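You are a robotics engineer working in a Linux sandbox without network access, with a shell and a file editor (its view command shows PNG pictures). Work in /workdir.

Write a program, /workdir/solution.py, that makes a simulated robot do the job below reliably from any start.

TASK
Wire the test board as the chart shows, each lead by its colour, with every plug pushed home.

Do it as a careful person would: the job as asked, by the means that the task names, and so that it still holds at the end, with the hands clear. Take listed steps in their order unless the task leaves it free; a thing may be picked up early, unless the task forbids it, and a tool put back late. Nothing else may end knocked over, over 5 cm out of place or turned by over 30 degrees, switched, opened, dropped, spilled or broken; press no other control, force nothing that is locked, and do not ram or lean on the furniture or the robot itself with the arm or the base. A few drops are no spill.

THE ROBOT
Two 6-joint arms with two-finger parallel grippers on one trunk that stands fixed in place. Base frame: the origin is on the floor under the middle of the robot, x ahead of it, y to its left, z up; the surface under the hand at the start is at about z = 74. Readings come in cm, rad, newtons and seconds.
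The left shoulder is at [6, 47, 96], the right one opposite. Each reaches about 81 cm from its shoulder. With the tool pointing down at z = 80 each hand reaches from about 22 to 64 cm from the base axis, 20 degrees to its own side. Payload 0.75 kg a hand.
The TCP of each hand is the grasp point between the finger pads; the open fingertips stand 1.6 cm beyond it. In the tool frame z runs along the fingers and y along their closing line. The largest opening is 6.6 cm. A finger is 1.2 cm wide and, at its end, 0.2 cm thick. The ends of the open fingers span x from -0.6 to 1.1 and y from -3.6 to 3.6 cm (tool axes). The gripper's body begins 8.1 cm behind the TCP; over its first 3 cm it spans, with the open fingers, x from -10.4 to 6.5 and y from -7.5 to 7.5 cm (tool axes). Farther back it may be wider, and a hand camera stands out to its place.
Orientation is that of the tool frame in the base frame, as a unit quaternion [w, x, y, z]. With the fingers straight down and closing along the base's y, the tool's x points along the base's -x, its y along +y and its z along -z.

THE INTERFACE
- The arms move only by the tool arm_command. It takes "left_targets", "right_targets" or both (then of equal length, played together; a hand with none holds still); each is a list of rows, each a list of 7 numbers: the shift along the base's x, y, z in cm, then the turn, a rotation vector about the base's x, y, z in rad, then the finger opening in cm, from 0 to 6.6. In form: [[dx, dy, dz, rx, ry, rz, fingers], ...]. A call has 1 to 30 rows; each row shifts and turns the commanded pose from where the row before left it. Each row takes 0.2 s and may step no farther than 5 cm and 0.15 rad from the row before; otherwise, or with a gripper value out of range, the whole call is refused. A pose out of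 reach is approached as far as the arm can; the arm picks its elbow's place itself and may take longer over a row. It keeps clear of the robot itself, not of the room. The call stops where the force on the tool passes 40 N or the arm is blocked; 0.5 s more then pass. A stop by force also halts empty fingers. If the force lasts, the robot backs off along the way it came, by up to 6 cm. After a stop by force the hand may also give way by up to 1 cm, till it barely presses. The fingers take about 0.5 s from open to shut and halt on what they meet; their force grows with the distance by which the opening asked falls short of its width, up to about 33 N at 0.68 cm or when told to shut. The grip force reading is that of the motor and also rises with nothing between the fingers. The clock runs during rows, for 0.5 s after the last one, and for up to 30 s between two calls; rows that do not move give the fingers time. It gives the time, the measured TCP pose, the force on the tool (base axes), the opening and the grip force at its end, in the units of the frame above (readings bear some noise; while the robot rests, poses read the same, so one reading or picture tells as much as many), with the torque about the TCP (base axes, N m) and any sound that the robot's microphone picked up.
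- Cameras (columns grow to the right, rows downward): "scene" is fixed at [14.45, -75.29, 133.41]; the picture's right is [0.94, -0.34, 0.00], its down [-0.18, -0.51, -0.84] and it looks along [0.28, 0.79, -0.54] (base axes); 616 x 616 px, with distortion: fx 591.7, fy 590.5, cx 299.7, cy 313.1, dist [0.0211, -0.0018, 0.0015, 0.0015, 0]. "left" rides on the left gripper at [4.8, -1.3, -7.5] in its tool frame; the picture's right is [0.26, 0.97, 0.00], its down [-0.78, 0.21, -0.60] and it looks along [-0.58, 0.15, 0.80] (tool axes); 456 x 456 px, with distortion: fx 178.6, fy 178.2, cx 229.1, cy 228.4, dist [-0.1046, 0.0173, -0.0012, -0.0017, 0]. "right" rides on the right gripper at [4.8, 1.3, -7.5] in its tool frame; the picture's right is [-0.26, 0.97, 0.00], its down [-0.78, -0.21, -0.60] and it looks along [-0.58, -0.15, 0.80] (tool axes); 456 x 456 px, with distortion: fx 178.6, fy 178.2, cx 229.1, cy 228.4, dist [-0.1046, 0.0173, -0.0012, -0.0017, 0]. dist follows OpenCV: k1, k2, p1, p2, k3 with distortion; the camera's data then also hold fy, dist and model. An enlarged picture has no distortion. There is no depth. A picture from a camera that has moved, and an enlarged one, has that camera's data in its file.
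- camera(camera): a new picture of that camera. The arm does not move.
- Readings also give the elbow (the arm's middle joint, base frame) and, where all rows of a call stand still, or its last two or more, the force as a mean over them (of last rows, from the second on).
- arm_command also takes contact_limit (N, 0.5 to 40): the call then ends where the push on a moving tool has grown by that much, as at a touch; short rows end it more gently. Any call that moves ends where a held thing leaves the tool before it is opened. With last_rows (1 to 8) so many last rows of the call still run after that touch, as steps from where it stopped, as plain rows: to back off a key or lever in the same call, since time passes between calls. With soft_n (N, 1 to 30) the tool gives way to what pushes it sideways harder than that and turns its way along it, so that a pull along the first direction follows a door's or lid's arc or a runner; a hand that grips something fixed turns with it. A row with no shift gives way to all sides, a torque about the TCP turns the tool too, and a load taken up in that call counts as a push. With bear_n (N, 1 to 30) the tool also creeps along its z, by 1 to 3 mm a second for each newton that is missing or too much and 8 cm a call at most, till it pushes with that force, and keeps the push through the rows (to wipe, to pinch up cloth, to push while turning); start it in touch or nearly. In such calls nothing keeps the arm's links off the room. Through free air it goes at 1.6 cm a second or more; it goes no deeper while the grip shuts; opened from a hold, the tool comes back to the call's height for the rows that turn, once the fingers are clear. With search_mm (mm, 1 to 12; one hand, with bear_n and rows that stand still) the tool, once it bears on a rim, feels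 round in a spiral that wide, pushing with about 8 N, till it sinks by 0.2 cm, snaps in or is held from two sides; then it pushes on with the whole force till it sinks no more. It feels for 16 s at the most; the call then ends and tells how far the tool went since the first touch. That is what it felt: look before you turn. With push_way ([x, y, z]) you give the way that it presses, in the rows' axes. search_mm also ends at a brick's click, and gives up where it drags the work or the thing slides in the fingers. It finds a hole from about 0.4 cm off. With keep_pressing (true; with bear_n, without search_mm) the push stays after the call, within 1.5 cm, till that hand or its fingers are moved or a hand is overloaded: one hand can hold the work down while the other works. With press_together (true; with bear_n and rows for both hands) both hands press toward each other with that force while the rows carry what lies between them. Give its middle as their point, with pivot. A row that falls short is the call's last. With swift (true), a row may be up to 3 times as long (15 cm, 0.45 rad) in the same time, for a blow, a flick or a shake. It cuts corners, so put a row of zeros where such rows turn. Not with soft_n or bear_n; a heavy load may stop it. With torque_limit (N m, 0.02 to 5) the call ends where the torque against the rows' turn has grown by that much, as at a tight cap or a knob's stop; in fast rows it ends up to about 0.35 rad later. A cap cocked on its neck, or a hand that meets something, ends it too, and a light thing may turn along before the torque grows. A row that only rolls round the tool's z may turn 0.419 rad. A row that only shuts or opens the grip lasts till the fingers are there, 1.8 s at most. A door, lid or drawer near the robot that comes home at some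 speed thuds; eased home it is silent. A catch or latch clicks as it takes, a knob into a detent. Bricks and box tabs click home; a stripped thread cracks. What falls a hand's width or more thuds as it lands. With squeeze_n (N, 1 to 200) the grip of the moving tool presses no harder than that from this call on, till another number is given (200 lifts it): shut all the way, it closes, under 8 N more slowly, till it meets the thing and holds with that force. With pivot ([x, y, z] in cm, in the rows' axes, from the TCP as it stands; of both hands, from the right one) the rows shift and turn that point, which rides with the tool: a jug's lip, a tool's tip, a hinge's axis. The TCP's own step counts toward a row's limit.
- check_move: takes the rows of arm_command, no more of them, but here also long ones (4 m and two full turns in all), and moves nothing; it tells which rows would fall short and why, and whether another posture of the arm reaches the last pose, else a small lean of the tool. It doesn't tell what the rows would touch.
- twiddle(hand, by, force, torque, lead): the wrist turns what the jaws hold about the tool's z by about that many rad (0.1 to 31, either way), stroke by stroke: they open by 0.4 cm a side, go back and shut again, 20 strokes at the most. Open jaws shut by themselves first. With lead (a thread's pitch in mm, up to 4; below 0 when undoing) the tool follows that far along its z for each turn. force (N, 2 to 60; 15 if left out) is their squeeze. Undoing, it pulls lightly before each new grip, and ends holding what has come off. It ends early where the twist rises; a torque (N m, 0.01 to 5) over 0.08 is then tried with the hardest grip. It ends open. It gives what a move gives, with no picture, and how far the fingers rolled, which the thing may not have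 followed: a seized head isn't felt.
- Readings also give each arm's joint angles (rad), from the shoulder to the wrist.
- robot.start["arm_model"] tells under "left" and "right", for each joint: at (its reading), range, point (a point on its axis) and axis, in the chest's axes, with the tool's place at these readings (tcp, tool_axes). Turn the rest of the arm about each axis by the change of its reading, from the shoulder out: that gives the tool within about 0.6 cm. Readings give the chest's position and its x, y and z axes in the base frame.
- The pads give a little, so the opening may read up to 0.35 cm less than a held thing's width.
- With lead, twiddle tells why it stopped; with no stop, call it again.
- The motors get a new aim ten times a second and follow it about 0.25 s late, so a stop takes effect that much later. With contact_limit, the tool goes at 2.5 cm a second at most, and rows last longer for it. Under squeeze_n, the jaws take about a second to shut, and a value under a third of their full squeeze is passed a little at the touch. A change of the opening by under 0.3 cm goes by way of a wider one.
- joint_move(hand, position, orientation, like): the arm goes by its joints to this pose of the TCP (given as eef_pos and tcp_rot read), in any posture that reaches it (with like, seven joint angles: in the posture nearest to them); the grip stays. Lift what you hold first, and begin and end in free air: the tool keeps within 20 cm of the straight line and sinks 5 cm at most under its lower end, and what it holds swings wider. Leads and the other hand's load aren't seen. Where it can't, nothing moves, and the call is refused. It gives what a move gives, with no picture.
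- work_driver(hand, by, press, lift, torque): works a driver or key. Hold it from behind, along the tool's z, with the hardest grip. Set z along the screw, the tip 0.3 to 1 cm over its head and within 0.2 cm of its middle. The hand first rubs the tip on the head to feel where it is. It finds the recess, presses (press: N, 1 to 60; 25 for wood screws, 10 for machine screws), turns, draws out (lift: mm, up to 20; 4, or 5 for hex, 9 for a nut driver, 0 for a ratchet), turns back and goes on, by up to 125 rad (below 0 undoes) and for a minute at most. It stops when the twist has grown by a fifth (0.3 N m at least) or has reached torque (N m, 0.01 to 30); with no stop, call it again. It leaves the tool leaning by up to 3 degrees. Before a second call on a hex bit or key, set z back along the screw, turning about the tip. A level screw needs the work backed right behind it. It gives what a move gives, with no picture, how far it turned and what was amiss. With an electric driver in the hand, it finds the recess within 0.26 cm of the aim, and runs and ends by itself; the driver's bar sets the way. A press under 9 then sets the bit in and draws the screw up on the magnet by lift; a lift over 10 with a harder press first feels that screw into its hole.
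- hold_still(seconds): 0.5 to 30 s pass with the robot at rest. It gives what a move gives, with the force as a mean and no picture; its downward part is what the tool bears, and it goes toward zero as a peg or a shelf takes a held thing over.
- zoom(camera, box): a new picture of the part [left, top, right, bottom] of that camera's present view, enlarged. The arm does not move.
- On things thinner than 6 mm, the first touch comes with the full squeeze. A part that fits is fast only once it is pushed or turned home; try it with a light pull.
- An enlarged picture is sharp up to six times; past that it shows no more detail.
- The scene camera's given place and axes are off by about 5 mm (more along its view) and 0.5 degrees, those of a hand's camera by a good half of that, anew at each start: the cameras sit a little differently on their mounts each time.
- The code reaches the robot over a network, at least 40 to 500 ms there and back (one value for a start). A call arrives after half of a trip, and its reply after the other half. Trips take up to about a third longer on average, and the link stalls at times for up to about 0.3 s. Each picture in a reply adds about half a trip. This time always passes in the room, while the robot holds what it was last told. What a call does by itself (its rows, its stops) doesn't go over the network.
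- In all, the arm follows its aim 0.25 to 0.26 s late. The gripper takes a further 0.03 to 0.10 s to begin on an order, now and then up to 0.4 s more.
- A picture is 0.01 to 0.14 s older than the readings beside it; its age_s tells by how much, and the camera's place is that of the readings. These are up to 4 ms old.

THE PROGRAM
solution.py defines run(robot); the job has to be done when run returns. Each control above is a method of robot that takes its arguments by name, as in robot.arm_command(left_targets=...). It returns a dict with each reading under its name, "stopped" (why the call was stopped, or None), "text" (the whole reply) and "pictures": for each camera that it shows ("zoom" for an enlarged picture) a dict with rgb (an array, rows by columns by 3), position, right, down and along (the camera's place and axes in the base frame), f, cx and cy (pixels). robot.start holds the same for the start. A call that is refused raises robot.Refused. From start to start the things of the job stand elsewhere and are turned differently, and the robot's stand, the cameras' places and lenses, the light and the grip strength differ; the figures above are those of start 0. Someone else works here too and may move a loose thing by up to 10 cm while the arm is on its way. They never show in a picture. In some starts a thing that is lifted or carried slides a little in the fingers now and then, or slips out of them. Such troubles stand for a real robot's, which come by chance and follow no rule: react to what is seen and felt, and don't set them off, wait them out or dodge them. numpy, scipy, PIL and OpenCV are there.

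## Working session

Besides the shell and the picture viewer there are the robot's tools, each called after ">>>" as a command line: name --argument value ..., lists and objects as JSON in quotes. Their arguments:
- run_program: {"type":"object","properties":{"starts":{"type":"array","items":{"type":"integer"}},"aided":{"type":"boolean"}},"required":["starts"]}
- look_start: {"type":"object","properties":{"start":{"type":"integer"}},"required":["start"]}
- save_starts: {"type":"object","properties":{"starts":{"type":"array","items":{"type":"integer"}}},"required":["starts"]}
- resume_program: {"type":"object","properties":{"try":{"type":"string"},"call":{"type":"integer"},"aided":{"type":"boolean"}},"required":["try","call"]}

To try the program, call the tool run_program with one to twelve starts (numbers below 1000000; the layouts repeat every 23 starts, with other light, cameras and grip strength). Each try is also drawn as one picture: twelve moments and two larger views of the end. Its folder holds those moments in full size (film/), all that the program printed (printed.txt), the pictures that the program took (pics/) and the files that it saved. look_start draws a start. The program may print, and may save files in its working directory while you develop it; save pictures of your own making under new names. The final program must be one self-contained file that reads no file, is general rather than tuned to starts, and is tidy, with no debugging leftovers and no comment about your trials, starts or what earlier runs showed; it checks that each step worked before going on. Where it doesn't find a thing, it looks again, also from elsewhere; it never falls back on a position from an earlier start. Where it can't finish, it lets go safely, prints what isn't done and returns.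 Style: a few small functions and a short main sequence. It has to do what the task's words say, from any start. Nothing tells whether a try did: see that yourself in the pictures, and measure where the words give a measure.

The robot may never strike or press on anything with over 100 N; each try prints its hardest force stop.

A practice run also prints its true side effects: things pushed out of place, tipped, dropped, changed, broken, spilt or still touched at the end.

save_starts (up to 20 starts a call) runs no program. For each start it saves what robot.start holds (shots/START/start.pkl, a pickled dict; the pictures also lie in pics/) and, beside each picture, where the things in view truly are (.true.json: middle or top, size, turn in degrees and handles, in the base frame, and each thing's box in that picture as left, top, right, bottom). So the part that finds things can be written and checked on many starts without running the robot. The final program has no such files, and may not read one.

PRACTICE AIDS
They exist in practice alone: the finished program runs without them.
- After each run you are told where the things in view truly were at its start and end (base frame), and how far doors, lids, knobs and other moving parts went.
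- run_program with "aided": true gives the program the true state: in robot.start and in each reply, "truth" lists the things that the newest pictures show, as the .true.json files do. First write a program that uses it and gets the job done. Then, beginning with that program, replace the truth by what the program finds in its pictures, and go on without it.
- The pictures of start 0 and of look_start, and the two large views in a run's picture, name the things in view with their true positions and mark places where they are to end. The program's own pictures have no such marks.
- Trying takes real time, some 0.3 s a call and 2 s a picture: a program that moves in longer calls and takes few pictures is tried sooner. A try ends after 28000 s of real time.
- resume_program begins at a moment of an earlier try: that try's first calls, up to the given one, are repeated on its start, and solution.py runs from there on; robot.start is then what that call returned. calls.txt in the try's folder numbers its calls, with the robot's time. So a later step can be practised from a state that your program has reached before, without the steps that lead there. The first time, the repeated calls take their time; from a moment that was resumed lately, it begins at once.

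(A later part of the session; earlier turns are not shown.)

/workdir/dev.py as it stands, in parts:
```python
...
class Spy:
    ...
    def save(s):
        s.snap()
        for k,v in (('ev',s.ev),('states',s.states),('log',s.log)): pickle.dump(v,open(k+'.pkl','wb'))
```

```bash
cd /workdir; wc wire.py; sed -n 1,420p wire.py
```

```text
  836  5272 40800 wire.py
"""Wire the test board. Lengths are in cm."""
import copy
import itertools

import cv2
import numpy as np
from scipy.ndimage import map_coordinates
from scipy.optimize import least_squares
from scipy.spatial.transform import Rotation

SOCKETS = {'EYE': 30, 'GUARD': 18.5, '1': 7.5, '2': 2.5, '3': -2.5, '4': -7.5, 'VALVE': -18.5, 'LAMP': -30}
SOCKET_Z, HOLE_R, RING_R = 4.55, 0.48, 1.04
# Each face of the board: its middle, half width, lower edge and how far its sides stand back.
FACES = [(y, 3.47, 0.47, 0.27) for y in (30, 18.5, -18.5, -30)] + [(0, 9.73, 0.98, 0)]
# A plug along its axis: its rims (place, radius, rounding, angles in sight) and flanks (two ends, points).
PLUG_R, TIP, TRAVEL = 0.745, 2.7, 1.1
RIMS = [(-1.17, 0.745, 0.176, np.arange(90, 140, 3.5)), (1.025, 0.741, 0, np.arange(2.5, 76, 5)),
        (1.842, 0.741, 0, np.arange(35, 81, 5)), (2.712, 0.455, 0.31, np.arange(4, 81, 8))]
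FLANKS = [((-2.236, 0.324), (-1.728, 0.411), 10), ((-0.963, 0.745), (0.911, 0.745), 16)]
TINTS = {'green': (-1.0, -0.28), 'purple': (0.3, 1.0), 'orange': (0.43, -0.8), 'white': (-0.14, 0.25)}
X, Y, Z = np.eye(3)
WIRING = {'orange': ('4', 'VALVE'), 'green': ('1', 'GUARD'), 'purple': ('2', 'EYE'), 'white': ('3', 'LAMP')}
WIDE, NEAR, CLOSE = [48, 0, 408, 360], [108, 20, 348, 260], [168, 140, 288, 260]
WIDE_OPEN, OPEN, CARRY = 6.6, 2.8, 7.5
GRIP = np.array([0.1, 0, 1.25])
TILTS = (30, 24)
BODY = np.array([[x, side * y, -8.1] for x, y in [(-10.4, 3), (-4, 7.5), (6.5, 7.5)] for side in (-1, 1)])
TOUR = [(-17, 8, 15, 35, 0, 0), (-14, 16, 17, 30, -15, 0), (-13, 6, 14, 30, 10, -15), (-12, 20, 18, 20, -10, 0),
        (-6, 28, 15, 15, 0, 0), (-6, 15, 14, 15, 15, 0), (-8, 6, 13, 18, 0, -25)]
SURVEYS = [(-16, 12, 22, 12), (-13, 24, 20, 8), (-22, 3, 20, 5)]
CELL = 0.125
GLARE = 0.2  # pixels by which a light surface spreads over a dark one


def trace(*a):
    pass


class Trouble(Exception):
    """A step did not work."""


# ---------------------------------------------------------------- geometry

def unit(v):
    return v / (np.linalg.norm(v, axis=-1, keepdims=True) + 1e-12)


def turn(rotvec):
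    return cv2.Rodrigues(np.asarray(rotvec, float))[0]


def pose(place, axes):
    T = np.eye(4)
    T[:3, :3], T[:3, 3] = axes, place
    return T


def nudged(T, step):
    """T shifted by step[:3] and turned about its own origin by step[3:]."""
    return pose(T[:3, 3] + step[:3], turn(step[3:]) @ T[:3, :3])


def step_between(A, B):
    return np.r_[B[:3, 3] - A[:3, 3], Rotation.from_matrix(B[:3, :3] @ A[:3, :3].T).as_rotvec()]


def shifted(T, shift):
    return pose(T[:3, 3] + shift, T[:3, :3])


def stance(tilt, heading=0.0, roll=0.0):
    """Tool axes with the fingers leaning ahead by tilt, rolled about a level heading (degrees)."""
    lean = Rotation.from_euler('yxz', [-tilt, roll, heading], degrees=True).as_matrix()
    return lean @ np.diag([-1.0, 1, -1])


def lying(x, y, heading):
    """The pose of a plug on the table; its x points to the pin."""
    return pose([x, y, PLUG_R], turn(heading * Z))


def heading_of(plug):
    return np.arctan2(plug[1, 0], plug[0, 0])


def socket(name):
    return np.array([0, SOCKETS[name], SOCKET_Z])


# ---------------------------------------------------------------- pictures

class View:
    """An undistorted picture with its camera's pose."""

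    def __init__(self, picture):
        axes = np.array([picture[k] for k in ('right', 'down', 'along')], float).T
        self.T = pose(picture['position'], Rotation.from_matrix(axes).as_matrix())
        self.rgb, self.f = picture['rgb'], picture['f']
        self.centre = np.array([picture['cx'], picture['cy']])

    def at(self, T):
        view = copy.copy(self)
        view.T = T
        return view

    def project(self, points):
        q = (points - self.T[:3, 3]) @ self.T[:3, :3]
        return q[..., :2] / np.maximum(q[..., 2:], 0.5) * self.f + self.centre

    def ray(self, pixel):
        return self.T[:3, :3] @ np.r_[(pixel - self.centre) / self.f, 1]

    def across(self, points, along, outward):
        """Pixels of edge points and the edge's normals in the picture."""
        at = self.project(points)
        normal = unit(self.project(points + 0.01 * along) - at)[:, ::-1] * [1, -1]
        return at, normal * np.sign(np.sum((self.project(points + 0.01 * outward) - at) * normal, 1))[:, None]


def sample(image, pixels):
    return map_coordinates(image, [pixels[..., 1], pixels[..., 0]], order=1, cval=np.nan)


def snap(image, at, normal, reach):
    """The steepest rise of a grey image, or change of a coloured one, along each normal: its pixel and its size."""
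    t = np.arange(-reach - 1, reach + 1.01, 0.5)
    pixels = at[:, None] + t[:, None] * normal[:, None]
    profile = np.stack([sample(layer, pixels) for layer in cv2.split(image)])
    rise = np.nan_to_num(profile[..., 2:] - profile[..., :-2])
    rise = rise[0] if image.ndim == 2 else contrast(rise)
    i, k = np.clip(rise.argmax(1), 1, len(t) - 4), np.arange(len(at))
    a, b, c = rise[k, i - 1], rise[k, i], rise[k, i + 1]
    offset = t[i + 1] + 0.25 * (a - c) / np.minimum(a - 2 * b + c, -1e-6)
    peak = (b >= a) & (b >= c)
    return at + (offset * peak)[:, None] * normal, b * peak


def robust_fit(misfit, start, scale, prior):
    """Least squares on pixel misfits, of which those well over scale count little."""
    fit = least_squares(lambda s: np.r_[np.arcsinh(misfit(s) / scale) * scale / 0.7, prior @ s], start)
    for _ in range(3):
        weight = 1 / np.sqrt(1 + (misfit(fit.x) / scale) ** 2) / 0.7
        fit = least_squares(lambda s: np.r_[misfit(s) * weight, prior @ s], fit.x)
    return fit


def dark_discs(view):
    """Pixel centres of dark ellipses on a lighter ground."""
    value = cv2.GaussianBlur(view.rgb.max(2).astype(np.float32), (0, 0), 0.6)
    ground = cv2.morphologyEx(value, cv2.MORPH_CLOSE, np.ones((31, 31), np.uint8))
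    count, labels, stats, centres = cv2.connectedComponentsWithStats((value < 0.62 * ground).astype(np.uint8))
    discs = []
    for i in range(1, count):
        if 10 <= stats[i, cv2.CC_STAT_AREA] <= 900:
            spread = np.linalg.eigvalsh(np.cov(np.nonzero(labels == i), bias=True) + np.eye(2) / 12)
            if spread[1] < 7 * spread[0] and stats[i, cv2.CC_STAT_AREA] > 0.95 * 4 * np.pi * np.sqrt(spread.prod()):
                discs.append(centres[i])
    return np.array(discs).reshape(-1, 2)


def socket_rows(discs, expected):
    """All ways to read four or more discs as the row of sockets, running about as expected: sockets and their discs."""
    ys, rows = np.array(list(SOCKETS.values())), set()
    for a, b in itertools.permutations(discs, 2):
        way = unit(b - a)
        if way @ expected < 0.96:
            continue
        along, online = (discs - a) @ way, np.abs((discs - a) @ [way[1], -way[0]]) < 2
        length = (b - a) @ way
        between = along[online & (along > 5) & (along < length - 5)]
        for t, three in itertools.product(between, itertools.combinations(ys, 3)):
            p, q, r = np.linalg.solve([[y, 1, -y * u] for y, u in zip(three, (0, t, length))], [0, t, length])
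            apart = np.where(online, np.abs(((p * ys + q) / (r * ys + 1))[:, None] - along), np.inf)
            rows.add(tuple((h, apart[h].argmin()) for h in np.nonzero(apart.min(1) < 2.5)[0]))
    return [np.array(row).T for row in rows if len(row) >= 4]


def match_sockets(view, prior):
    """Likely steps from view's pose to the camera's true one, as told by the sockets' dark holes."""
    discs, holes = dark_discs(view), np.array([socket(name) for name in SOCKETS])
    guesses = []
    for h, d in socket_rows(discs, unit(view.project(holes[4]) - view.project(holes[3]))):
        fit = least_squares(lambda s: np.r_[(view.at(nudged(view.T, s)).project(holes[h]) - discs[d]).ravel(), prior @ s], np.zeros(6))
        guesses.append((fit.cost - 4 * len(h), fit.x))
    return [step for cost, step in sorted(guesses, key=lambda g: g[0])[:3] if cost < 0]


def board_edges(eye):
    """Points on the board's outlines as seen from eye, with the way across each toward the lighter side."""
    points, ways = [], []
    for name in SOCKETS:
        for radius, sign, count in [(HOLE_R, 1, 20), (RING_R, -1, 28)][:1 if name.isdigit() else 2]:
            angle = np.linspace(0, 2 * np.pi, count, endpoint=False)
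            out = np.c_[0 * angle, np.cos(angle), np.sin(angle)]
            points += list(socket(name) + radius * out)
            ways += list(sign * out)
    for middle, half, bottom, depth in FACES:
        sign = -1 if middle == 0 else 1
        for y in np.arange(0.6 - half, half - 0.5, 0.4):
            points.append([0, middle + y, bottom])
            ways.append(-sign * Z)
        for side in (-1, 1):
            if side * (middle + side * half - eye[1]) > -1:
                for z in np.arange(1.6, 8.2, 0.4):
                    points.append([depth, middle + side * half, z])
                    ways.append(side * sign * Y)
    return np.array(points), np.array(ways)


def fit_board(view, prior, step):
    """Refine the camera's pose on the board's outlines: the pose, the weight of the evidence, the edges met."""
    grey = cv2.GaussianBlur(view.rgb.min(2).astype(np.float32), (0, 0), 0.7)
    points, ways = board_edges(view.T[:3, 3])
    for reach in (7, 4, 2, 1.5):
        at, normal = view.at(nudged(view.T, step)).across(points, np.cross(X, ways), ways)
        found, rise = snap(grey, at, normal, reach)
        ok = rise > 3 + 0.06 * sample(grey, found)
        misfit = lambda s: np.sum((view.at(nudged(view.T, s)).project(points[ok]) - found[ok]) * normal[ok], 1) - GLARE
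        fit = robust_fit(misfit, step, 0.15 * reach + 0.15, prior)
        step = fit.x
    trace('board', view.at(nudged(view.T, step)), found[ok], misfit(step))
    return nudged(view.T, step), fit.jac[:-6].T @ fit.jac[:-6], points[ok][np.abs(misfit(step)) < 0.8]


def fit_socket(view, name, guess):
    """Where a socket's middle is, by a close view, and the share of its outline that was met."""
    grey = cv2.GaussianBlur(view.rgb.min(2).astype(np.float32), (0, 0), 1.0)
    angle = np.linspace(0, 2 * np.pi, 48, endpoint=False)
    out = np.c_[0 * angle, np.cos(angle), np.sin(angle)]
    points, ways = (HOLE_R * out, out) if name.isdigit() else (np.vstack([HOLE_R * out, RING_R * out]), np.vstack([out, -out]))
    at, normal = view.across(guess + points, np.cross(X, ways), ways)
    shifts = np.array(list(itertools.product(np.arange(-0.6, 0.61, 0.03), repeat=2))) @ view.T[:3, :2].T
    at = view.project(guess + points + shifts[:, None])
    rise = np.nan_to_num(np.log((sample(grey, at + 2 * normal) + 12) / (sample(grey, at - 2 * normal) + 12)))
    step = shifts[np.tanh(rise / 0.3).sum(1).argmax()]
    for reach in (4, 2):
        found, rise = snap(grey, view.project(guess + points + step), normal, reach)
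        ok = rise > 0.05 * (sample(grey, found) + 12)
        misfit = lambda step: np.sum((view.project(guess + points[ok] + step) - found[ok]) * normal[ok], 1)
        step = robust_fit(misfit, step, 0.6, np.eye(3) / 0.15).x
    trace('board', view, guess + points + step, found[ok], misfit(step))
    return guess + step, np.sum(np.abs(misfit(step)) < 1) / len(points)


def tint_maps(view):
    """For each lead's colour, and for grey, how much each pixel has of it, judged against the wood."""
    level = np.log(cv2.GaussianBlur(view.rgb.astype(np.float32), (0, 0), 0.6) + 8)
    chroma = level[..., [0, 2]] - level[..., [1]]
    wood = np.all(np.abs(chroma - [0.18, -0.38]) < 0.22, axis=2) & (level[..., 1] > 3.9)
    chroma -= np.median(chroma[wood], axis=0)
    light = level[..., 1] - np.median(level[..., 1][wood])
    ramp = lambda v, lo, hi: np.clip((v - lo) / (hi - lo), 0, 1).astype(np.float32)
    maps = {'wood': ramp(np.linalg.norm(chroma, axis=2), 0.26, 0.16) * ramp(light, -1.7, -1.3)}
    for colour, tint in TINTS.items():
        way, size = unit(np.array(tint)), np.linalg.norm(tint)
        along, aside = chroma @ way, np.abs(chroma @ [way[1], -way[0]])
        maps[colour] = ramp(along / size, 0.3, 0.6) * ramp(0.45 * np.maximum(along, 0.45) - aside, 0, 0.08)
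        if colour == 'white':
            maps['grey'] = maps[colour] * ramp(along / size, 2.1, 1.7) * ramp(light, -1.2, -0.9)
            maps[colour] = maps['grey'] * ramp(light, -0.35, 0.05)
    return maps


class Table:
    """A view of the table redrawn from above between two corners, as it lies at some height."""

    def __init__(self, view, low, high, height):
        self.points = np.dstack(np.mgrid[low[0]:high[0]:CELL, low[1]:high[1]:CELL])
        pixels = view.project(np.dstack([self.points, np.full(self.points.shape[:2], height)])).astype(np.float32)
        self.maps = {name: cv2.remap(tint, pixels, None, cv2.INTER_LINEAR) for name, tint in tint_maps(view).items()}

    def match(self, parts, degrees):
        """The best score and heading at each point of a pattern of strips: (map, weight, back, front, inner, outer)."""
        u, v = np.mgrid[-28:29, -28:29] * CELL
        best, headings = np.full(self.points.shape[:2], -9.0), np.zeros(self.points.shape[:2])
        for heading in np.radians(degrees):
            along, aside = u * np.cos(heading) + v * np.sin(heading), np.abs(v * np.cos(heading) - u * np.sin(heading))
            kernels = {}
            for name, weight, back, front, inner, outer in parts:
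                mask = np.prod([np.clip(d / CELL + 0.5, 0, 1) for d in (along - back, front - along, aside - inner, outer - aside)], 0)
                kernels[name] = kernels.get(name, 0) + weight * mask / mask.sum()
            score = sum(cv2.filter2D(self.maps[name], -1, kernel, borderType=cv2.BORDER_CONSTANT) for name, kernel in kernels.items())
            headings[score > best] = heading
            best = np.maximum(best, score)
        return best, headings

    def plugs(self, colour):
        """The lying plugs of that colour: each one's pose and score, best first."""
        score, headings = self.match([(colour, 1, -1.15, 1.15, -1, 0.65), (colour, 0.4, -3.2, -1.4, -1, 0.2), (colour, -0.5, -2.6, 2, 0.95, 1.4),
                                      (colour, -0.25, 1.4, 2.6, -1, 0.35), ('grey', 0.4, 1.4, 2.6, -1, 0.35)], np.arange(-180, 180, 5))
        plugs = []
        while score.max() > 1.28:
            i = np.unravel_index(score.argmax(), score.shape)
            trace('found', colour, *self.points[i], round(np.degrees(headings[i])), round(float(score[i]), 2))
            plug = lying(*self.points[i], headings[i]) @ pose(-0.6 * X, np.eye(3))
            plugs.append((plug, score[i]))
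            for along in (0.6, -0.6):
                score[np.linalg.norm(self.points - plug[:2] @ [along, 0, 0, 1], axis=2) < 1.3] = 0
        return plugs

    def stretches(self, colour):
        """Places on that lead's cable with bare wood on both sides: rows of x, y and heading."""
        score, headings = self.match([(colour, 1, -0.9, 0.9, -1, 0.15), ('wood', 1.5, -1, 1, 0.75, 1.5)], np.arange(-90, 90, 7.5))
        ridge = (score > 2.0) & (score > cv2.dilate(score, np.ones((5, 5))) - 0.05)
        return np.c_[self.points[ridge], headings[ridge]]

    def covered(self, colours):
        """Points that leads of these colours lie on."""
        return self.points[::2, ::2][np.max([self.maps[colour][::2, ::2] for colour in colours], 0) > 0.4]


def plug_edges(eye):
    """A plug's outlines as seen from eye, behind it, in its own frame: points, tangents and outward ways."""
    up, parts = unit(eye * [0, 1, 1]), []
    around = lambda angles: np.outer(np.cos(angles), up) + np.outer(np.sin(angles), np.cross(X, up))
    for s, radius, rounding, degrees in RIMS:
        out = around(np.radians(np.r_[degrees, -degrees]))
        middle, tangent = s * X + (radius - rounding) * out, np.cross(X, out)
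        way = unit(np.cross(tangent, middle - eye))
        way *= np.sign(np.sum(way * out, 1))[:, None]
        parts.append((middle + rounding * way, tangent, way))
    for back, front, count in FLANKS:
        slope = (front[1] - back[1]) / (front[0] - back[0])
        s, radius = np.tile(np.linspace(back, front, count).T, 2)
        out = around(np.repeat([-1, 1], count) * np.arccos(np.clip((radius - slope * (s - eye[0])) / (eye @ up), -1, 1)))
        parts.append((np.outer(s, X) + radius[:, None] * out, X + slope * out, out))
    return [np.vstack(column) for column in zip(*parts)]


def contrast(change):
    """The size of a change of log colours (first axis); a change of light alone counts less."""
    return np.linalg.norm(change - 0.6 * change.mean(0), axis=0)


def outline(view, T):
    """The pixels and normals of the outline of a plug with the pose T, and its points."""
    view = view.at(np.linalg.inv(T) @ view.T)
    points, tangents, ways = plug_edges(view.T[:3, 3])
    return (*view.across(points, tangents, ways), points)


def search_plug(view, level, guesses, reach):
    """The guessed poses, each shifted across the view by up to reach to where its outline meets most edges; best first."""
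    half = cv2.GaussianBlur(cv2.pyrDown(level), (0, 0), 0.6)
    gx, gy = (np.moveaxis(cv2.Sobel(half, cv2.CV_32F, *d) / 8, 2, 0) for d in ((1, 0), (0, 1)))
    sizes = np.array([contrast(gx * np.cos(a) + gy * np.sin(a)) for a in np.arange(16) * np.pi / 16])
    sizes = np.maximum(sizes - 2 * np.roll(sizes, 8, 0), 0)
    depth = lambda T: (T[:3, 3] - view.T[:3, 3]) @ view.T[:3, 2]
    span = int(reach * view.f / depth(guesses[0]) / 2) + 1
    maps = np.pad(sizes / (sizes + 0.02), [(0, 0), (span, span), (span, span)])
    found = []
    for T in guesses:
        at, normal, _ = outline(view, T)
        bins = np.rint(np.arctan2(normal[:, 1], normal[:, 0]) * 16 / np.pi).astype(int) % 16
        votes = np.zeros((2 * span + 1,) * 2)
        for b, (u, v) in zip(bins, np.rint(at / 2).astype(int)):
            if 0 <= u < half.shape[1] and 0 <= v < half.shape[0]:
                votes += maps[b, v:v + 2 * span + 1, u:u + 2 * span + 1]
        shift = 2 * (np.array(np.unravel_index(votes.argmax(), votes.shape))[::-1] - span)
        found.append((votes.max(), shifted(T, view.T[:3, :2] @ shift * depth(T) / view.f)))
    return [T for _, T in sorted(found, key=lambda f: -f[0])]


def fit_plug(view, guess, doubt):
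    """A plug's pose by its outline, and the share of that which was met. doubt: of the guess's place, pitch and heading."""
    level = np.log(cv2.GaussianBlur(view.rgb.astype(np.float32), (0, 0), 1.0) + 12)
    placed = lambda step: guess @ pose(step[:3], turn(np.r_[0, step[3:]]))
    sight = unit(guess[:3, 3] - view.T[:3, 3]) @ guess[:3, :3]
    grid = lambda width, pace: pace * np.arange(-(2.5 * width // pace), 2.5 * width // pace + 1)
    guesses = [placed(np.r_[far * sight, pitch, heading]) for far in grid(1 / np.linalg.norm(sight / doubt[:3]), 0.3)
               for pitch in grid(doubt[3], 0.035) for heading in grid(doubt[4], 0.035)]
    starts, fits = [], []
    for T in search_plug(view, level, guesses, 2.5 * max(doubt[:3])):
        off = np.linalg.inv(guess) @ T
        step = np.r_[off[:3, 3], -off[2, 0], off[1, 0]]
        if len(starts) < 5 and all(np.linalg.norm((step - start) / [0.4, 0.4, 0.4, 0.06, 0.06]) > 1 for start in starts):
            starts.append(step)
    for step in starts:
        for reach in (5, 3, 2):
            at, normal, points = outline(view, placed(step))
            found, rise = snap(level, at, normal, reach)
            ok = rise > 0.035
            seen = lambda step: view.at(np.linalg.inv(placed(step)) @ view.T)
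            misfit = lambda step: np.sum((seen(step).project(points[ok]) - found[ok]) * normal[ok], 1)
            step = robust_fit(misfit, step, 0.15 * reach + 0.3, np.diag(2 / np.array(doubt))).x
        fits.append((placed(step), np.sum(np.abs(misfit(step)) < 1.2) / len(points), (seen(step), points, found[ok], misfit(step))))
    best = max(fits, key=lambda fit: fit[1])
    return best


def track_plug(view, guess, doubt):
    """Fit a plug near its guessed pose; a pose far from that is taken only if it fits clearly better."""
    near = fit_plug(view, guess, doubt)
    far = fit_plug(view, guess, np.maximum(doubt, [0.45, 0.3, 0.3, 0.1, 0.02])) if near[1] < 0.65 else near
    best = far if far[1] > near[1] + 0.08 else near
    trace('plugfit', *best[2])
    trace('keep', view, guess, doubt, best[0], near[1], far[1])
    return best[:2]


# ---------------------------------------------------------------- arms

class Arm:
    """One arm. Its poses are true ones in the board's frame; its errors are learnt from pictures of the board."""

    JOINTS = [0, 1, 3, 4, 5, 6]
    USUAL = np.radians([35, 35, 90, -20, 45, 50])
    STIFFNESS = 100 * np.array([145, 195, 500, 77, 115, 30])
    GUESS = np.r_[np.zeros(6), 55, 0, 74, np.zeros(6)]
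    DOUBT = np.r_[[0.06] * 6, 10, 10, 0.5, [0.25] * 3, [0.005] * 3]
    SCATTER = np.diag(np.r_[[0.15] * 3, [0.006] * 3]) ** 2

    def __init__(self, robot, name):
        self.robot, self.name, self.side = robot, name, 1 if name == 'left' else -1
        self.model, self.chest = robot.start['arm_model'][name], np.array(robot.start['chest position'])
        self.heard, self.held, self.roll = '', None, 0
        self.forget()
        self.take(robot.start)
        self.aim, self.opening = self.read, WIDE_OPEN
```

```bash
cd /workdir; sed -n 420,836p wire.py; cat dev.py
```

```text
        self.aim, self.opening = self.read, WIDE_OPEN

    def forget(self):
        self.errors, self.spread, self.sightings = self.GUESS, np.diag(self.DOUBT ** 2), []

    def take(self, reply):
        self.read = pose(reply[self.name + '_eef_pos'], Rotation.from_quat(np.roll(reply[self.name + '_tcp_rot'], -1)).as_matrix())
        self.angles = np.array(reply[self.name + '_joint angles'])[self.JOINTS]
        self.gap, self.force = reply[self.name + '_finger_gap'], np.array(reply[self.name + '_wrist_force'])
        self.heard += str(reply.get('heard') or '')

    def chain(self, angles):
        """The hand's displacement from the model's posture, and each joint's point and axis."""
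        T, points, axes = np.eye(4), [], []
        for j, angle in zip(self.JOINTS, angles):
            points.append(T[:3, :3] @ (self.chest + self.model['point'][j]) + T[:3, 3])
            axes.append(unit(T[:3, :3] @ self.model['axis'][j]))
            R = turn(axes[-1] * (angle - self.model['at'][j]))
            T = pose(points[-1] - R @ points[-1], R) @ T
        return T, np.array(points), np.array(axes)

    def jacobian(self, angles, place):
        _, points, axes = self.chain(angles)
        return np.vstack([np.cross(axes, place - points).T, axes.T])

    def to_board(self, angles):
        """The transform from what the motors read at these angles to the truth in the board's frame."""
        return shifted(self.chain(angles + self.errors[:6])[0] @ np.linalg.inv(self.chain(angles)[0]), -self.errors[6:9])

    @property
    def here(self):
        return self.to_board(self.angles) @ self.read

    def camera(self, angles, read):
        """The camera's pose by the error model, and how it changes with the errors."""
        T = self.to_board(angles) @ read @ pose(self.errors[9:12], turn(self.errors[12:]))
        joints = self.jacobian(angles + self.errors[:6], T[:3, 3] + self.errors[6:9])
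        return T, np.hstack([joints, -np.eye(6, 3), np.kron(np.eye(2), T[:3, :3])])

    def learn(self, read, seen, evidence):
        """Add a sighting of the board and fit the errors to all of them."""
        self.sightings.append((self.angles, read, seen, np.linalg.solve(np.eye(6) + evidence @ self.SCATTER, evidence)))
        for _ in range(2):
            H, g = np.diag(self.DOUBT ** -2), (self.GUESS - self.errors) * self.DOUBT ** -2
            for angles, read, seen, weight in self.sightings:
                T, A = self.camera(angles, read)
                miss = step_between(T, seen)
                weight = weight / (1 + miss @ weight @ miss / 30) if len(self.sightings) > 4 else weight
                H, g = H + A.T @ weight @ A, g + A.T @ weight @ miss
            self.spread = np.linalg.inv(H)
            self.errors = self.errors + self.spread @ g

    def look(self, box):
        """A picture, placed by the error model, and the inverse root of that place's spread."""
        view = View(self.robot.zoom(camera=self.name, box=box)['pictures']['zoom'])
        view.read = view.T
        view.T, A = self.camera(self.angles, view.read)
        return view, np.linalg.inv(np.linalg.cholesky(A @ self.spread @ A.T + self.SCATTER))

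    def send(self, rows):
        reply = self.robot.arm_command(**{self.name + '_targets': [[float(v) for v in row] for row in rows]})
        self.take(reply)
        if reply['stopped']:
            self.aim = self.read
            raise Trouble(f'the {self.name} arm stopped: {reply["stopped"]}')

    def play(self, aims, opening=None):
        """Send the commanded pose through these poses, a row each."""
        self.opening = self.opening if opening is None else opening
        for first in range(0, len(aims), 30):
            part = aims[first:first + 30]
            self.send([[*step_between(a, b), self.opening] for a, b in zip([self.aim] + part, part)])
            self.aim = part[-1]
        if self.held is not None and self.gap < 1:
            raise Trouble('the plug slipped out of the fingers')

    def line(self, start, goal, pace):
        step = step_between(start, goal)
        count = int(np.ceil(max(np.linalg.norm(step[:3]) / pace, np.linalg.norm(step[3:]) / 0.1, 1)))
        return [nudged(start, step * (i + 1) / count) for i in range(count)]

    def solve(self, goal):
        """The joint readings at which the hand truly has the pose goal, and the pose that is read there."""
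        angles, tool = self.USUAL, np.linalg.inv(self.chain(self.angles)[0]) @ self.read
        scale = np.r_[1, 1, 1, 30, 30, 30] ** 2
        for _ in range(20):
            T = self.chain(angles)[0] @ tool
            J = self.jacobian(angles, T[:3, 3])
            step = np.linalg.solve((J.T * scale) @ J + np.eye(6), (J.T * scale) @ step_between(T, shifted(goal, self.errors[6:9])))
            angles = angles + step * min(1, 0.3 / np.abs(step).max())
            angles[2] = max(angles[2], 0.3)
            if np.abs(step).max() < 1e-3:
                break
        angles = angles - self.errors[:6]
        return angles, np.linalg.inv(self.to_board(angles)) @ goal

    def ease(self, goal):
        """By how many degrees the elbow stays off full stretch and the wrist off its dead point at this pose."""
        _, _, elbow, twist, bend, _ = self.solve(goal)[0]
        return np.degrees(min(elbow - 0.7, bend * np.cos(twist + 0.65) - 0.2))

    def move(self, *goals, opening=None):
        """Go through these poses in straight lines."""
        aims = [self.aim]
        for goal in goals:
            aims += self.line(aims[-1], self.solve(goal)[1], 2.5)
        self.play(aims[1:], opening)

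    def creep(self, goal, pace=0.4):
        """Shift the command by what is missing to goal. That is exact while the joints keep their way, despite friction."""
        self.play(self.line(self.aim, nudged(self.aim, step_between(self.read, self.solve(goal)[1])), pace))
        trace('creep', self.name, step_between(goal, self.here), np.round(np.degrees(self.angles)).astype(int).tolist())

    def grip(self, opening):
        """Bring the fingers gently to this opening."""
        self.opening = opening
        self.send([[0] * 6 + [min(gap, WIDE_OPEN)] for gap in [*np.linspace(self.gap, max(opening, 0.7), 7)[1:], opening, opening]])


# ---------------------------------------------------------------- finding things

def sight_board(arm):
    """Take a picture, find the board in it and learn from that. Tells how many edge points were met."""
    view, prior = arm.look(WIDE)
    steps = [np.zeros(6)] if arm.sightings else match_sockets(view, prior)
    if not steps:
        return 0
    seen, evidence, met = max((fit_board(view, prior, step) for step in steps), key=lambda fit: len(fit[2]))
    trace('sight', arm.name, len(met), step_between(view.T, seen))
    if len(met) >= (60 if arm.sightings else 170):
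        arm.learn(view.read, seen, evidence)
    return len(met)


def calibrate(arm):
    """Find the board, then learn the arm's errors from views all over its working space."""
    s = arm.side
    park(arm.other)
    for x, y, z, tilt in [(37, 11, 96, 37), (34, 6, 95, 42), (38, 14, 93, 33), (32, 10, 99, 40)]:
        arm.forget()
        arm.play(arm.line(arm.aim, pose([x, y * s, z], stance(tilt)), 3), WIDE_OPEN)
        sight_board(arm)
        for x, y, z, tilt, heading, roll in TOUR:
            if not arm.sightings:
                break
            arm.move(pose([x, y * s, z], stance(tilt, heading * s, roll * s)))
            if sight_board(arm) < 170 and len(arm.sightings) <= 2:
                break
        if len(arm.sightings) >= len(TOUR) - 1:
            return
    raise Trouble(f'the {arm.name} hand does not find the board')


def survey(arm, colour, failures):
    """Loose plugs of that colour with their scores, and the points of the table that leads lie on."""
    found = []
    for viewer, (x, y, z, tilt) in itertools.product((arm, arm.other), SURVEYS):
        park(viewer.other)
        viewer.move(pose([x, y * viewer.side, z], stance(tilt)), opening=WIDE_OPEN)
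        view = viewer.look(WIDE)[0]
        table = Table(view, (-36, y * viewer.side - 30), (-2, y * viewer.side + 30), PLUG_R)
        plugs = table.plugs(colour)
        plugs = [(plug, score - 0.2 * sum(np.linalg.norm(plug[:3, 3] - place) < 2 for place in failures)) for plug, score in plugs]
        trace('survey', viewer.name, colour, [np.round(p[:2, 3], 1).tolist() + [round(np.degrees(heading_of(p))), round(float(sc), 2)] for p, sc in plugs])
        found += [(plug, score, table.covered(TINTS)) for plug, score in plugs[:3]]
        if any(score > 1.38 for _, score in plugs):
            break
    if not found:
        raise Trouble(f'no loose {colour} plug is in sight')
    return found


def clutter(cables, plug, length, inner, outer):
    """The area of leads in two strips beside a lying plug."""
    along, aside = np.abs((cables - plug[:2, 3]) @ plug[:2, :2]).T
    return np.sum((along < length) & (aside >= inner) & (aside < outer)) * (2 * CELL) ** 2


def see_held(arm, view, doubt):
    """Find the plug between the fingers."""
    plug, share = track_plug(view, arm.here @ arm.held, doubt)
    held = np.linalg.inv(arm.here) @ plug
    trace('held', round(share, 2), held[:3, 3], round(np.degrees(np.arcsin(held[2, 0])), 1), 'pitch', round(-np.degrees(np.arcsin(plug[2, 0])), 1))
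    if share < 0.35:
        raise Trouble('the plug is not seen between the fingers')
    arm.held = held


# ---------------------------------------------------------------- handling plugs

def hand_for(plug, held, roll, back=0.0):
    """The hand's pose for a plug's pose, rolled about the plug (degrees) and drawn back along the fingers."""
    return plug @ pose(np.zeros(3), turn(np.radians(roll) * X)) @ np.linalg.inv(held) @ pose(-back * Z, np.eye(3))


def comfort(arm, hand):
    """Below zero where the arm cannot take this pose near the table or the gripper would touch the board."""
    corners = BODY @ hand[:3, :3].T + hand[:3, 3]
    return min(arm.ease(hand), 8) if np.all((corners[:, 0] < -1) | (corners[:, 2] > 13.3)) else -99


def choose_grasp(arm, plug, tilts):
    """The best way to take a lying plug: its pose in the hand and the roll, or None."""
    grasps = [(pose(GRIP, stance(tilt).T), roll) for tilt in tilts for roll in (0, 10, -10)]
    best = max(grasps, key=lambda grasp: comfort(arm, hand_for(plug, *grasp)))
    return best if comfort(arm, hand_for(plug, *best)) >= 0 else None


def park(arm):
    goal = pose([28, 30 * arm.side, 100], stance(0))
    if not np.allclose(arm.aim, goal):
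        arm.play(arm.line(arm.aim, goal, 3))


def pick(arm, colour, plug, held, roll):
    """Take a lying plug by its body and lift it."""
    park(arm.other)
    hover = hand_for(plug, held, roll, 5)
    arm.move(shifted(hover, 7 * Z), hover, opening=OPEN)
    near = Table(arm.look(NEAR)[0], plug[:2, 3] - 6, plug[:2, 3] + 6, PLUG_R).plugs(colour)
    near = [p for p, _ in near if np.linalg.norm(p[:3, 3] - plug[:3, 3]) < 2.5 and p[:3, 0] @ plug[:3, 0] > 0.9]
    if not near:
        raise Trouble(f'the {colour} plug has moved')
    plug = near[0]
    for back in (3.4, 2.1):
        arm.creep(hand_for(plug, held, roll, back))
        seen, share = track_plug(arm.look(CLOSE)[0], plug, [0.4, 0.3, 0.2, 0.012, 0.05])
        trace('lying', round(share, 2), step_between(plug, seen), seen[:3, 3])
        if share > 0.4:
            plug = pose(seen[:3, 3], turn(heading_of(seen) * Z) @ turn(-np.arcsin(seen[2, 0]) * Y))
    for back in (0.9, 0):
        arm.creep(hand_for(plug, held, roll, back))
    arm.grip(0)
    trace('gripped', arm.gap, step_between(hand_for(plug, held, roll), arm.here))
    if not 1.15 < arm.gap < 1.6:
        raise Trouble(f'the fingers did not close on the {colour} plug alone')
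    arm.held, arm.roll = held, roll
    plug = shifted(plug, 1.5 * Z - 3.5 * plug[:3, 0])
    arm.creep(hand_for(plug, held, roll), pace=1)
    see_held(arm, arm.look(CLOSE)[0], [0.3, 0.15, 0.2, 0.02, 0.015])
    arm.move(hand_for(pose([min(plug[0, 3], -9), plug[1, 3], CARRY], plug[:3, :3]), held, roll))


def lay_down(arm, plug, roll):
    """Put the held plug on the table, let go and rise."""
    at = lambda height: hand_for(shifted(plug, height * Z), arm.held, roll)
    arm.move(at(CARRY - PLUG_R), at(3.5))
    for height in (2, 1, 0.35):
        arm.creep(at(height))
    let_go(arm)


def let_go(arm):
    """Open the fingers and draw them back and up."""
    arm.held = None
    arm.grip(OPEN)
    arm.creep(arm.here @ pose(-3.5 * Z, np.eye(3)), pace=1)
    rise(arm)


def rise(arm):
    x, y, z = arm.here[:3, 3]
    arm.move(pose([min(x, -9), y, max(z, 15)], arm.here[:3, :3]))


def free_spot(arm, taker, cables, near):
    """A clear place where arm can lay the held plug and taker can take it: the plug's pose and the roll."""
    spots = [lying(x, y, heading) for x in range(-23, -10, 2) for y in range(-26, 27, 2) for heading in (0, -0.35, 0.35)]
    spots.sort(key=lambda p: clutter(cables, p, 3.5, 0, 3) + 0.03 * np.linalg.norm(p[:2, 3] - near) + abs(heading_of(p)))
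    for spot in spots:
        if taker.side * spot[1, 3] > -12 and arm.side * spot[1, 3] > -12 and taker.ease(hand_for(spot, pose(GRIP, stance(TILTS[0]).T), 0)) > 6:
            for roll in (0, -10 * arm.side):
                if comfort(arm, hand_for(spot, arm.held, roll)) > 3:
                    return spot, roll
    raise Trouble('there is no place to lay the plug')


def push(arm):
    """Press the held plug ahead, harder step by step while it yields, then ease off. Tells how far it went."""
    way = arm.to_board(arm.angles)[:3, :3].T @ X
    depths, strain, went = [arm.read[:3, 3] @ way], np.zeros(6), 0
    idle = arm.force @ way
    while len(depths) <= 9 and 'snap' not in arm.heard and np.linalg.norm(arm.force) < 30:
        J = arm.jacobian(arm.angles, arm.read[:3, 3])
        step = J @ (J.T @ np.r_[2.8 * way, 0, 0, 0] / arm.STIFFNESS)
        arm.play(arm.line(arm.aim, nudged(arm.aim, step + np.r_[went * way, 0, 0, 0]), 0.2))
        strain += step
        depths.append(arm.read[:3, 3] @ way)
        went = min(depths[-1] - depths[-2], 0.25)
        trace('push', round(depths[-1] - depths[0], 2), round(idle - arm.force @ way, 1), arm.heard)
        if len(depths) > 4 and depths[-1] - depths[-4] < 0.19:
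            break
    arm.play(arm.line(arm.aim, nudged(arm.aim, -0.85 * strain), 0.4))
    return depths[-1] - depths[0]


def insert(arm, name):
    """Bring the held plug before a socket, line it up by sight and push it home."""
    hole = socket(name)
    at = lambda back, up, roll: hand_for(pose(hole + [-TIP - back, 0, up], np.eye(3)), arm.held, roll)
    arm.roll = roll = max([0, -10, 10, -17, 17, -24, 24, -31, 31], key=lambda roll: min(arm.ease(at(-TRAVEL, 0, roll)), 10))
    trace('insert', name, roll, arm.ease(at(-1, 0, roll)))
    for lift in (0, 0, 0.12, -0.12):
        arm.move(at(6, CARRY - SOCKET_Z, roll), at(4.6, 1, roll))
        for back in (3.4, 2.5, 1.7):
            arm.creep(at(back, lift, roll))
            view = arm.look(CLOSE)[0]
            see_held(arm, view, [0.1, 0.1, 0.1, 0.02, 0.01])
            seen, share = fit_socket(view, name, hole)
            trace('hole', round(share, 2), seen - socket(name))
            if share > 0.5:
                hole = seen
        arm.heard = ''
        for back in (0.9, 0.35, -0.15):
            arm.creep(at(back, lift, roll), pace=0.15)
        trace('tip', (arm.here @ arm.held)[:3] @ [TIP, 0, 0, 1] - hole)
        went = push(arm)
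        trace('pushed', arm.heard, (arm.here @ arm.held)[:3] @ [TIP, 0, 0, 1] - hole)
        if 'snap' in arm.heard:
            return
        arm.creep(at(2, lift, roll))
        if went > 0.6 and lift:
            break
    raise Trouble(f'the plug does not go into {name}')


def seated(arm, colour, home, hand):
    """Whether a plug of that colour is seen at its pose home; hand is the pose in which it was pushed there."""
    park(arm.other)
    above = hand @ pose(-3.5 * Z, np.eye(3))
    arm.move(shifted(above, [-4, 0, 6]), shifted(above, Z), opening=OPEN)
    view = arm.look(CLOSE)[0]
    plug, share = track_plug(view, home, [0.2, 0.2, 0.2, 0.03, 0.04])
    trace('seated', colour, round(share, 2), step_between(home, plug))
    rise(arm)
    return share > 0.35 and home[0, 3] - plug[0, 3] < 0.5


def recover(arm):
    """After a mishap, lay down what is held and get the hand clear."""
    try:
        if arm.held is not None and arm.gap > 1:
            x, y, _ = (arm.here @ arm.held)[:3, 3]
            arm.creep(shifted(arm.here, -np.clip(x + 8, 0, 7) * X))
            lay_down(arm, lying(min(x, -13), y, 0), arm.roll / 2)
        elif arm.here[2, 3] < 12:
            let_go(arm)
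    except Trouble:
        arm.held = None
        arm.play(arm.line(arm.aim, shifted(arm.read, [-4, 0, 12]), 2), OPEN)


# ---------------------------------------------------------------- the job

def advance(arm, colour, names, done, failures):
    """Take one loose plug of a lead to its socket, or else to where that socket's arm can take it."""
    def cost(option):
        (plug, score, cables), name = option
        awkward = 15 * (choose_grasp(arm, plug, TILTS) is None) + 10 * clutter(cables, plug, 1.5, 1.1, 2.4)
        return abs(plug[1, 3] - SOCKETS[name]) + awkward - 100 * min(score, 1.6)

    (plug, _, cables), name = min(itertools.product(survey(arm, colour, failures), names), key=cost)
    trace('chosen', plug[:2, 3], name, clutter(cables, plug, 1.5, 1.1, 2.4))
    failures.append(plug[:3, 3])
    grasp = choose_grasp(arm, plug, TILTS)
    if grasp:
        pick(arm, colour, plug, *grasp)
        failures.pop()
        insert(arm, name)
        done[name] = arm, colour, arm.here @ arm.held, arm.here
        return let_go(arm)
    for helper in sorted([arm, arm.other], key=lambda helper: -helper.side * plug[1, 3]):
        grasp = choose_grasp(helper, plug, TILTS + (15, 5))
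        if grasp:
            pick(helper, colour, plug, *grasp)
            failures.pop()
            spot, roll = free_spot(helper, arm, cables, plug[:2, 3])
            trace('spot', helper.name, spot[:2, 3], heading_of(spot), roll, clutter(cables, spot, 3.5, 0, 3))
            return lay_down(helper, spot, roll)
    raise Trouble(f'the {colour} plug lies out of reach')


def wire_lead(arms, colour, done):
    arm = arms[SOCKETS[WIRING[colour][0]] < 0]
    failures = []
    for _ in range(6):
        names = [name for name in WIRING[colour] if name not in done]
        if not names:
            return
        try:
            advance(arm, colour, names, done, failures)
        except Trouble as trouble:
            print(f'{trouble}; trying again')
            trace('TROUBLE', str(trouble))
            for each in arms:
                recover(each)


def run(robot):
    arms = left, right = Arm(robot, 'left'), Arm(robot, 'right')
    left.other, right.other = right, left
    done = {}
    try:
        for arm in arms:
            calibrate(arm)
        for _ in range(2):
            for colour in WIRING:
                wire_lead(arms, colour, done)
            done = {name: done[name] for name in SOCKETS if name in done and seated(*done[name])}
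            if len(done) == len(SOCKETS):
                break
    except Trouble as trouble:
        print(trouble)
    for arm in arms:
        park(arm)
    missing = [name for name in SOCKETS if name not in done]
    print(f'Not plugged in: {", ".join(missing)}' if missing else 'All plugs are home.')
import pickle, numpy as np, cv2, time, glob, copy
np.set_printoptions(precision=2, suppress=True, linewidth=200)
SKIP=('left','right','chest','t:','stops so far')
class Spy:
    def __init__(s, robot, mod):
        s.r=robot; s.start=robot.start; s.Refused=robot.Refused; s.n=0; s.t0=time.time(); s.truth=robot.start.get('truth'); s.t=0
        s.f=open('notes.txt','w',buffering=1); s.ev=[]; mod.trace=s.trace; s.mod=mod; s.arms=[]; s.states={}; s.log=[]
        pickle.dump(robot.start,open('start.pkl','wb'))
        init=mod.Arm.__init__
        def new(a,*k): init(a,*k); s.arms.append(a)
        mod.Arm.__init__=new
    def snap(s):
        s.states[s.n]=[{k:copy.deepcopy(v) for k,v in a.__dict__.items() if k not in('robot','reply','other')} for a in s.arms]
    def restore(s,run,n):
        st=pickle.load(open(glob.glob(f'/workdir/runs/{run}*/states.pkl')[0],'rb'))[n]; s.n=n
        for d in st:
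            a=s.mod.Arm.__new__(s.mod.Arm); a.__dict__.update(d); a.robot=s; s.arms.append(a)
        s.arms[0].other,s.arms[1].other=s.arms[1],s.arms[0]
        return s.arms
    def __getattr__(s,name):
        def call(**kw):
            s.snap()
            r=getattr(s.r,name)(**kw); s.n+=1
            s.t=r.get('t',s.t)
            if r.get('truth'): s.truth=r['truth']
            s.last=r
            s.log.append((s.n,name,kw,{k:v for k,v in r.items() if k!='pictures'}))
            extra=[l for l in r['text'].split('\n') if not l.startswith(SKIP) and 'times; it has' not in l and l!=r.get('stopped')]
            if name=='arm_command':
                h='left' if 'left_targets' in kw else 'right'
                opts={k:np.round(v,2) for k,v in kw.items() if 'targets' not in k}
                if opts or extra or r['stopped']: s.note('  call',s.n,h,opts,'F',r[h+'_wrist_force'],'gap',r[h+'_finger_gap'],r['stopped'],extra)
            return r
        return call
    def note(s,*a): print(f'[{s.n}|{s.t:.0f}|{time.time()-s.t0:.0f}]',*a,file=s.f)
    def trace(s,kind,*a):
        if kind in('board','plugfit','keep'):
            s.ev.append((kind,s.n,a)); return
        if kind in('survey','lying','held','pushed','tip'): a=a+('T',s.plugs(getattr(s,'colour','zz')))
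        if kind=='found': s.colour=a[0]
        s.note(kind,*[(np.r_[v[:3],np.degrees(v[3:])] if isinstance(v,np.ndarray) and v.shape==(6,) else v) for v in a])
    def plugs(s,c): return [(*t['centre'],int(t['yaw']+90),t['tilt']) for t in s.truth or [] if c+' plug' in t['name']]
    def save(s):
        s.snap()
        for k,v in (('ev',s.ev),('states',s.states),('log',s.log)): pickle.dump(v,open(k+'.pkl','wb'))
```

```bash
cd /workdir; python -c "
from PIL import Image
fs=['064_scene','066_scene','068_scene','070_scene','073_scene','075_zoom','096_scene','098_scene','100_scene','102_scene','105_scene','107_zoom']
W=460
im=Image.new('RGB',(W*4,W*3))
for i,f in enumerate(fs):
    im.paste(Image.open('runs/019_start17/pics/'+f+'.png').convert('RGB').resize((W,W)),(W*(i%4),W*(i//4)))
im.save('pics/m.png')"
```

```text
(no output)
```

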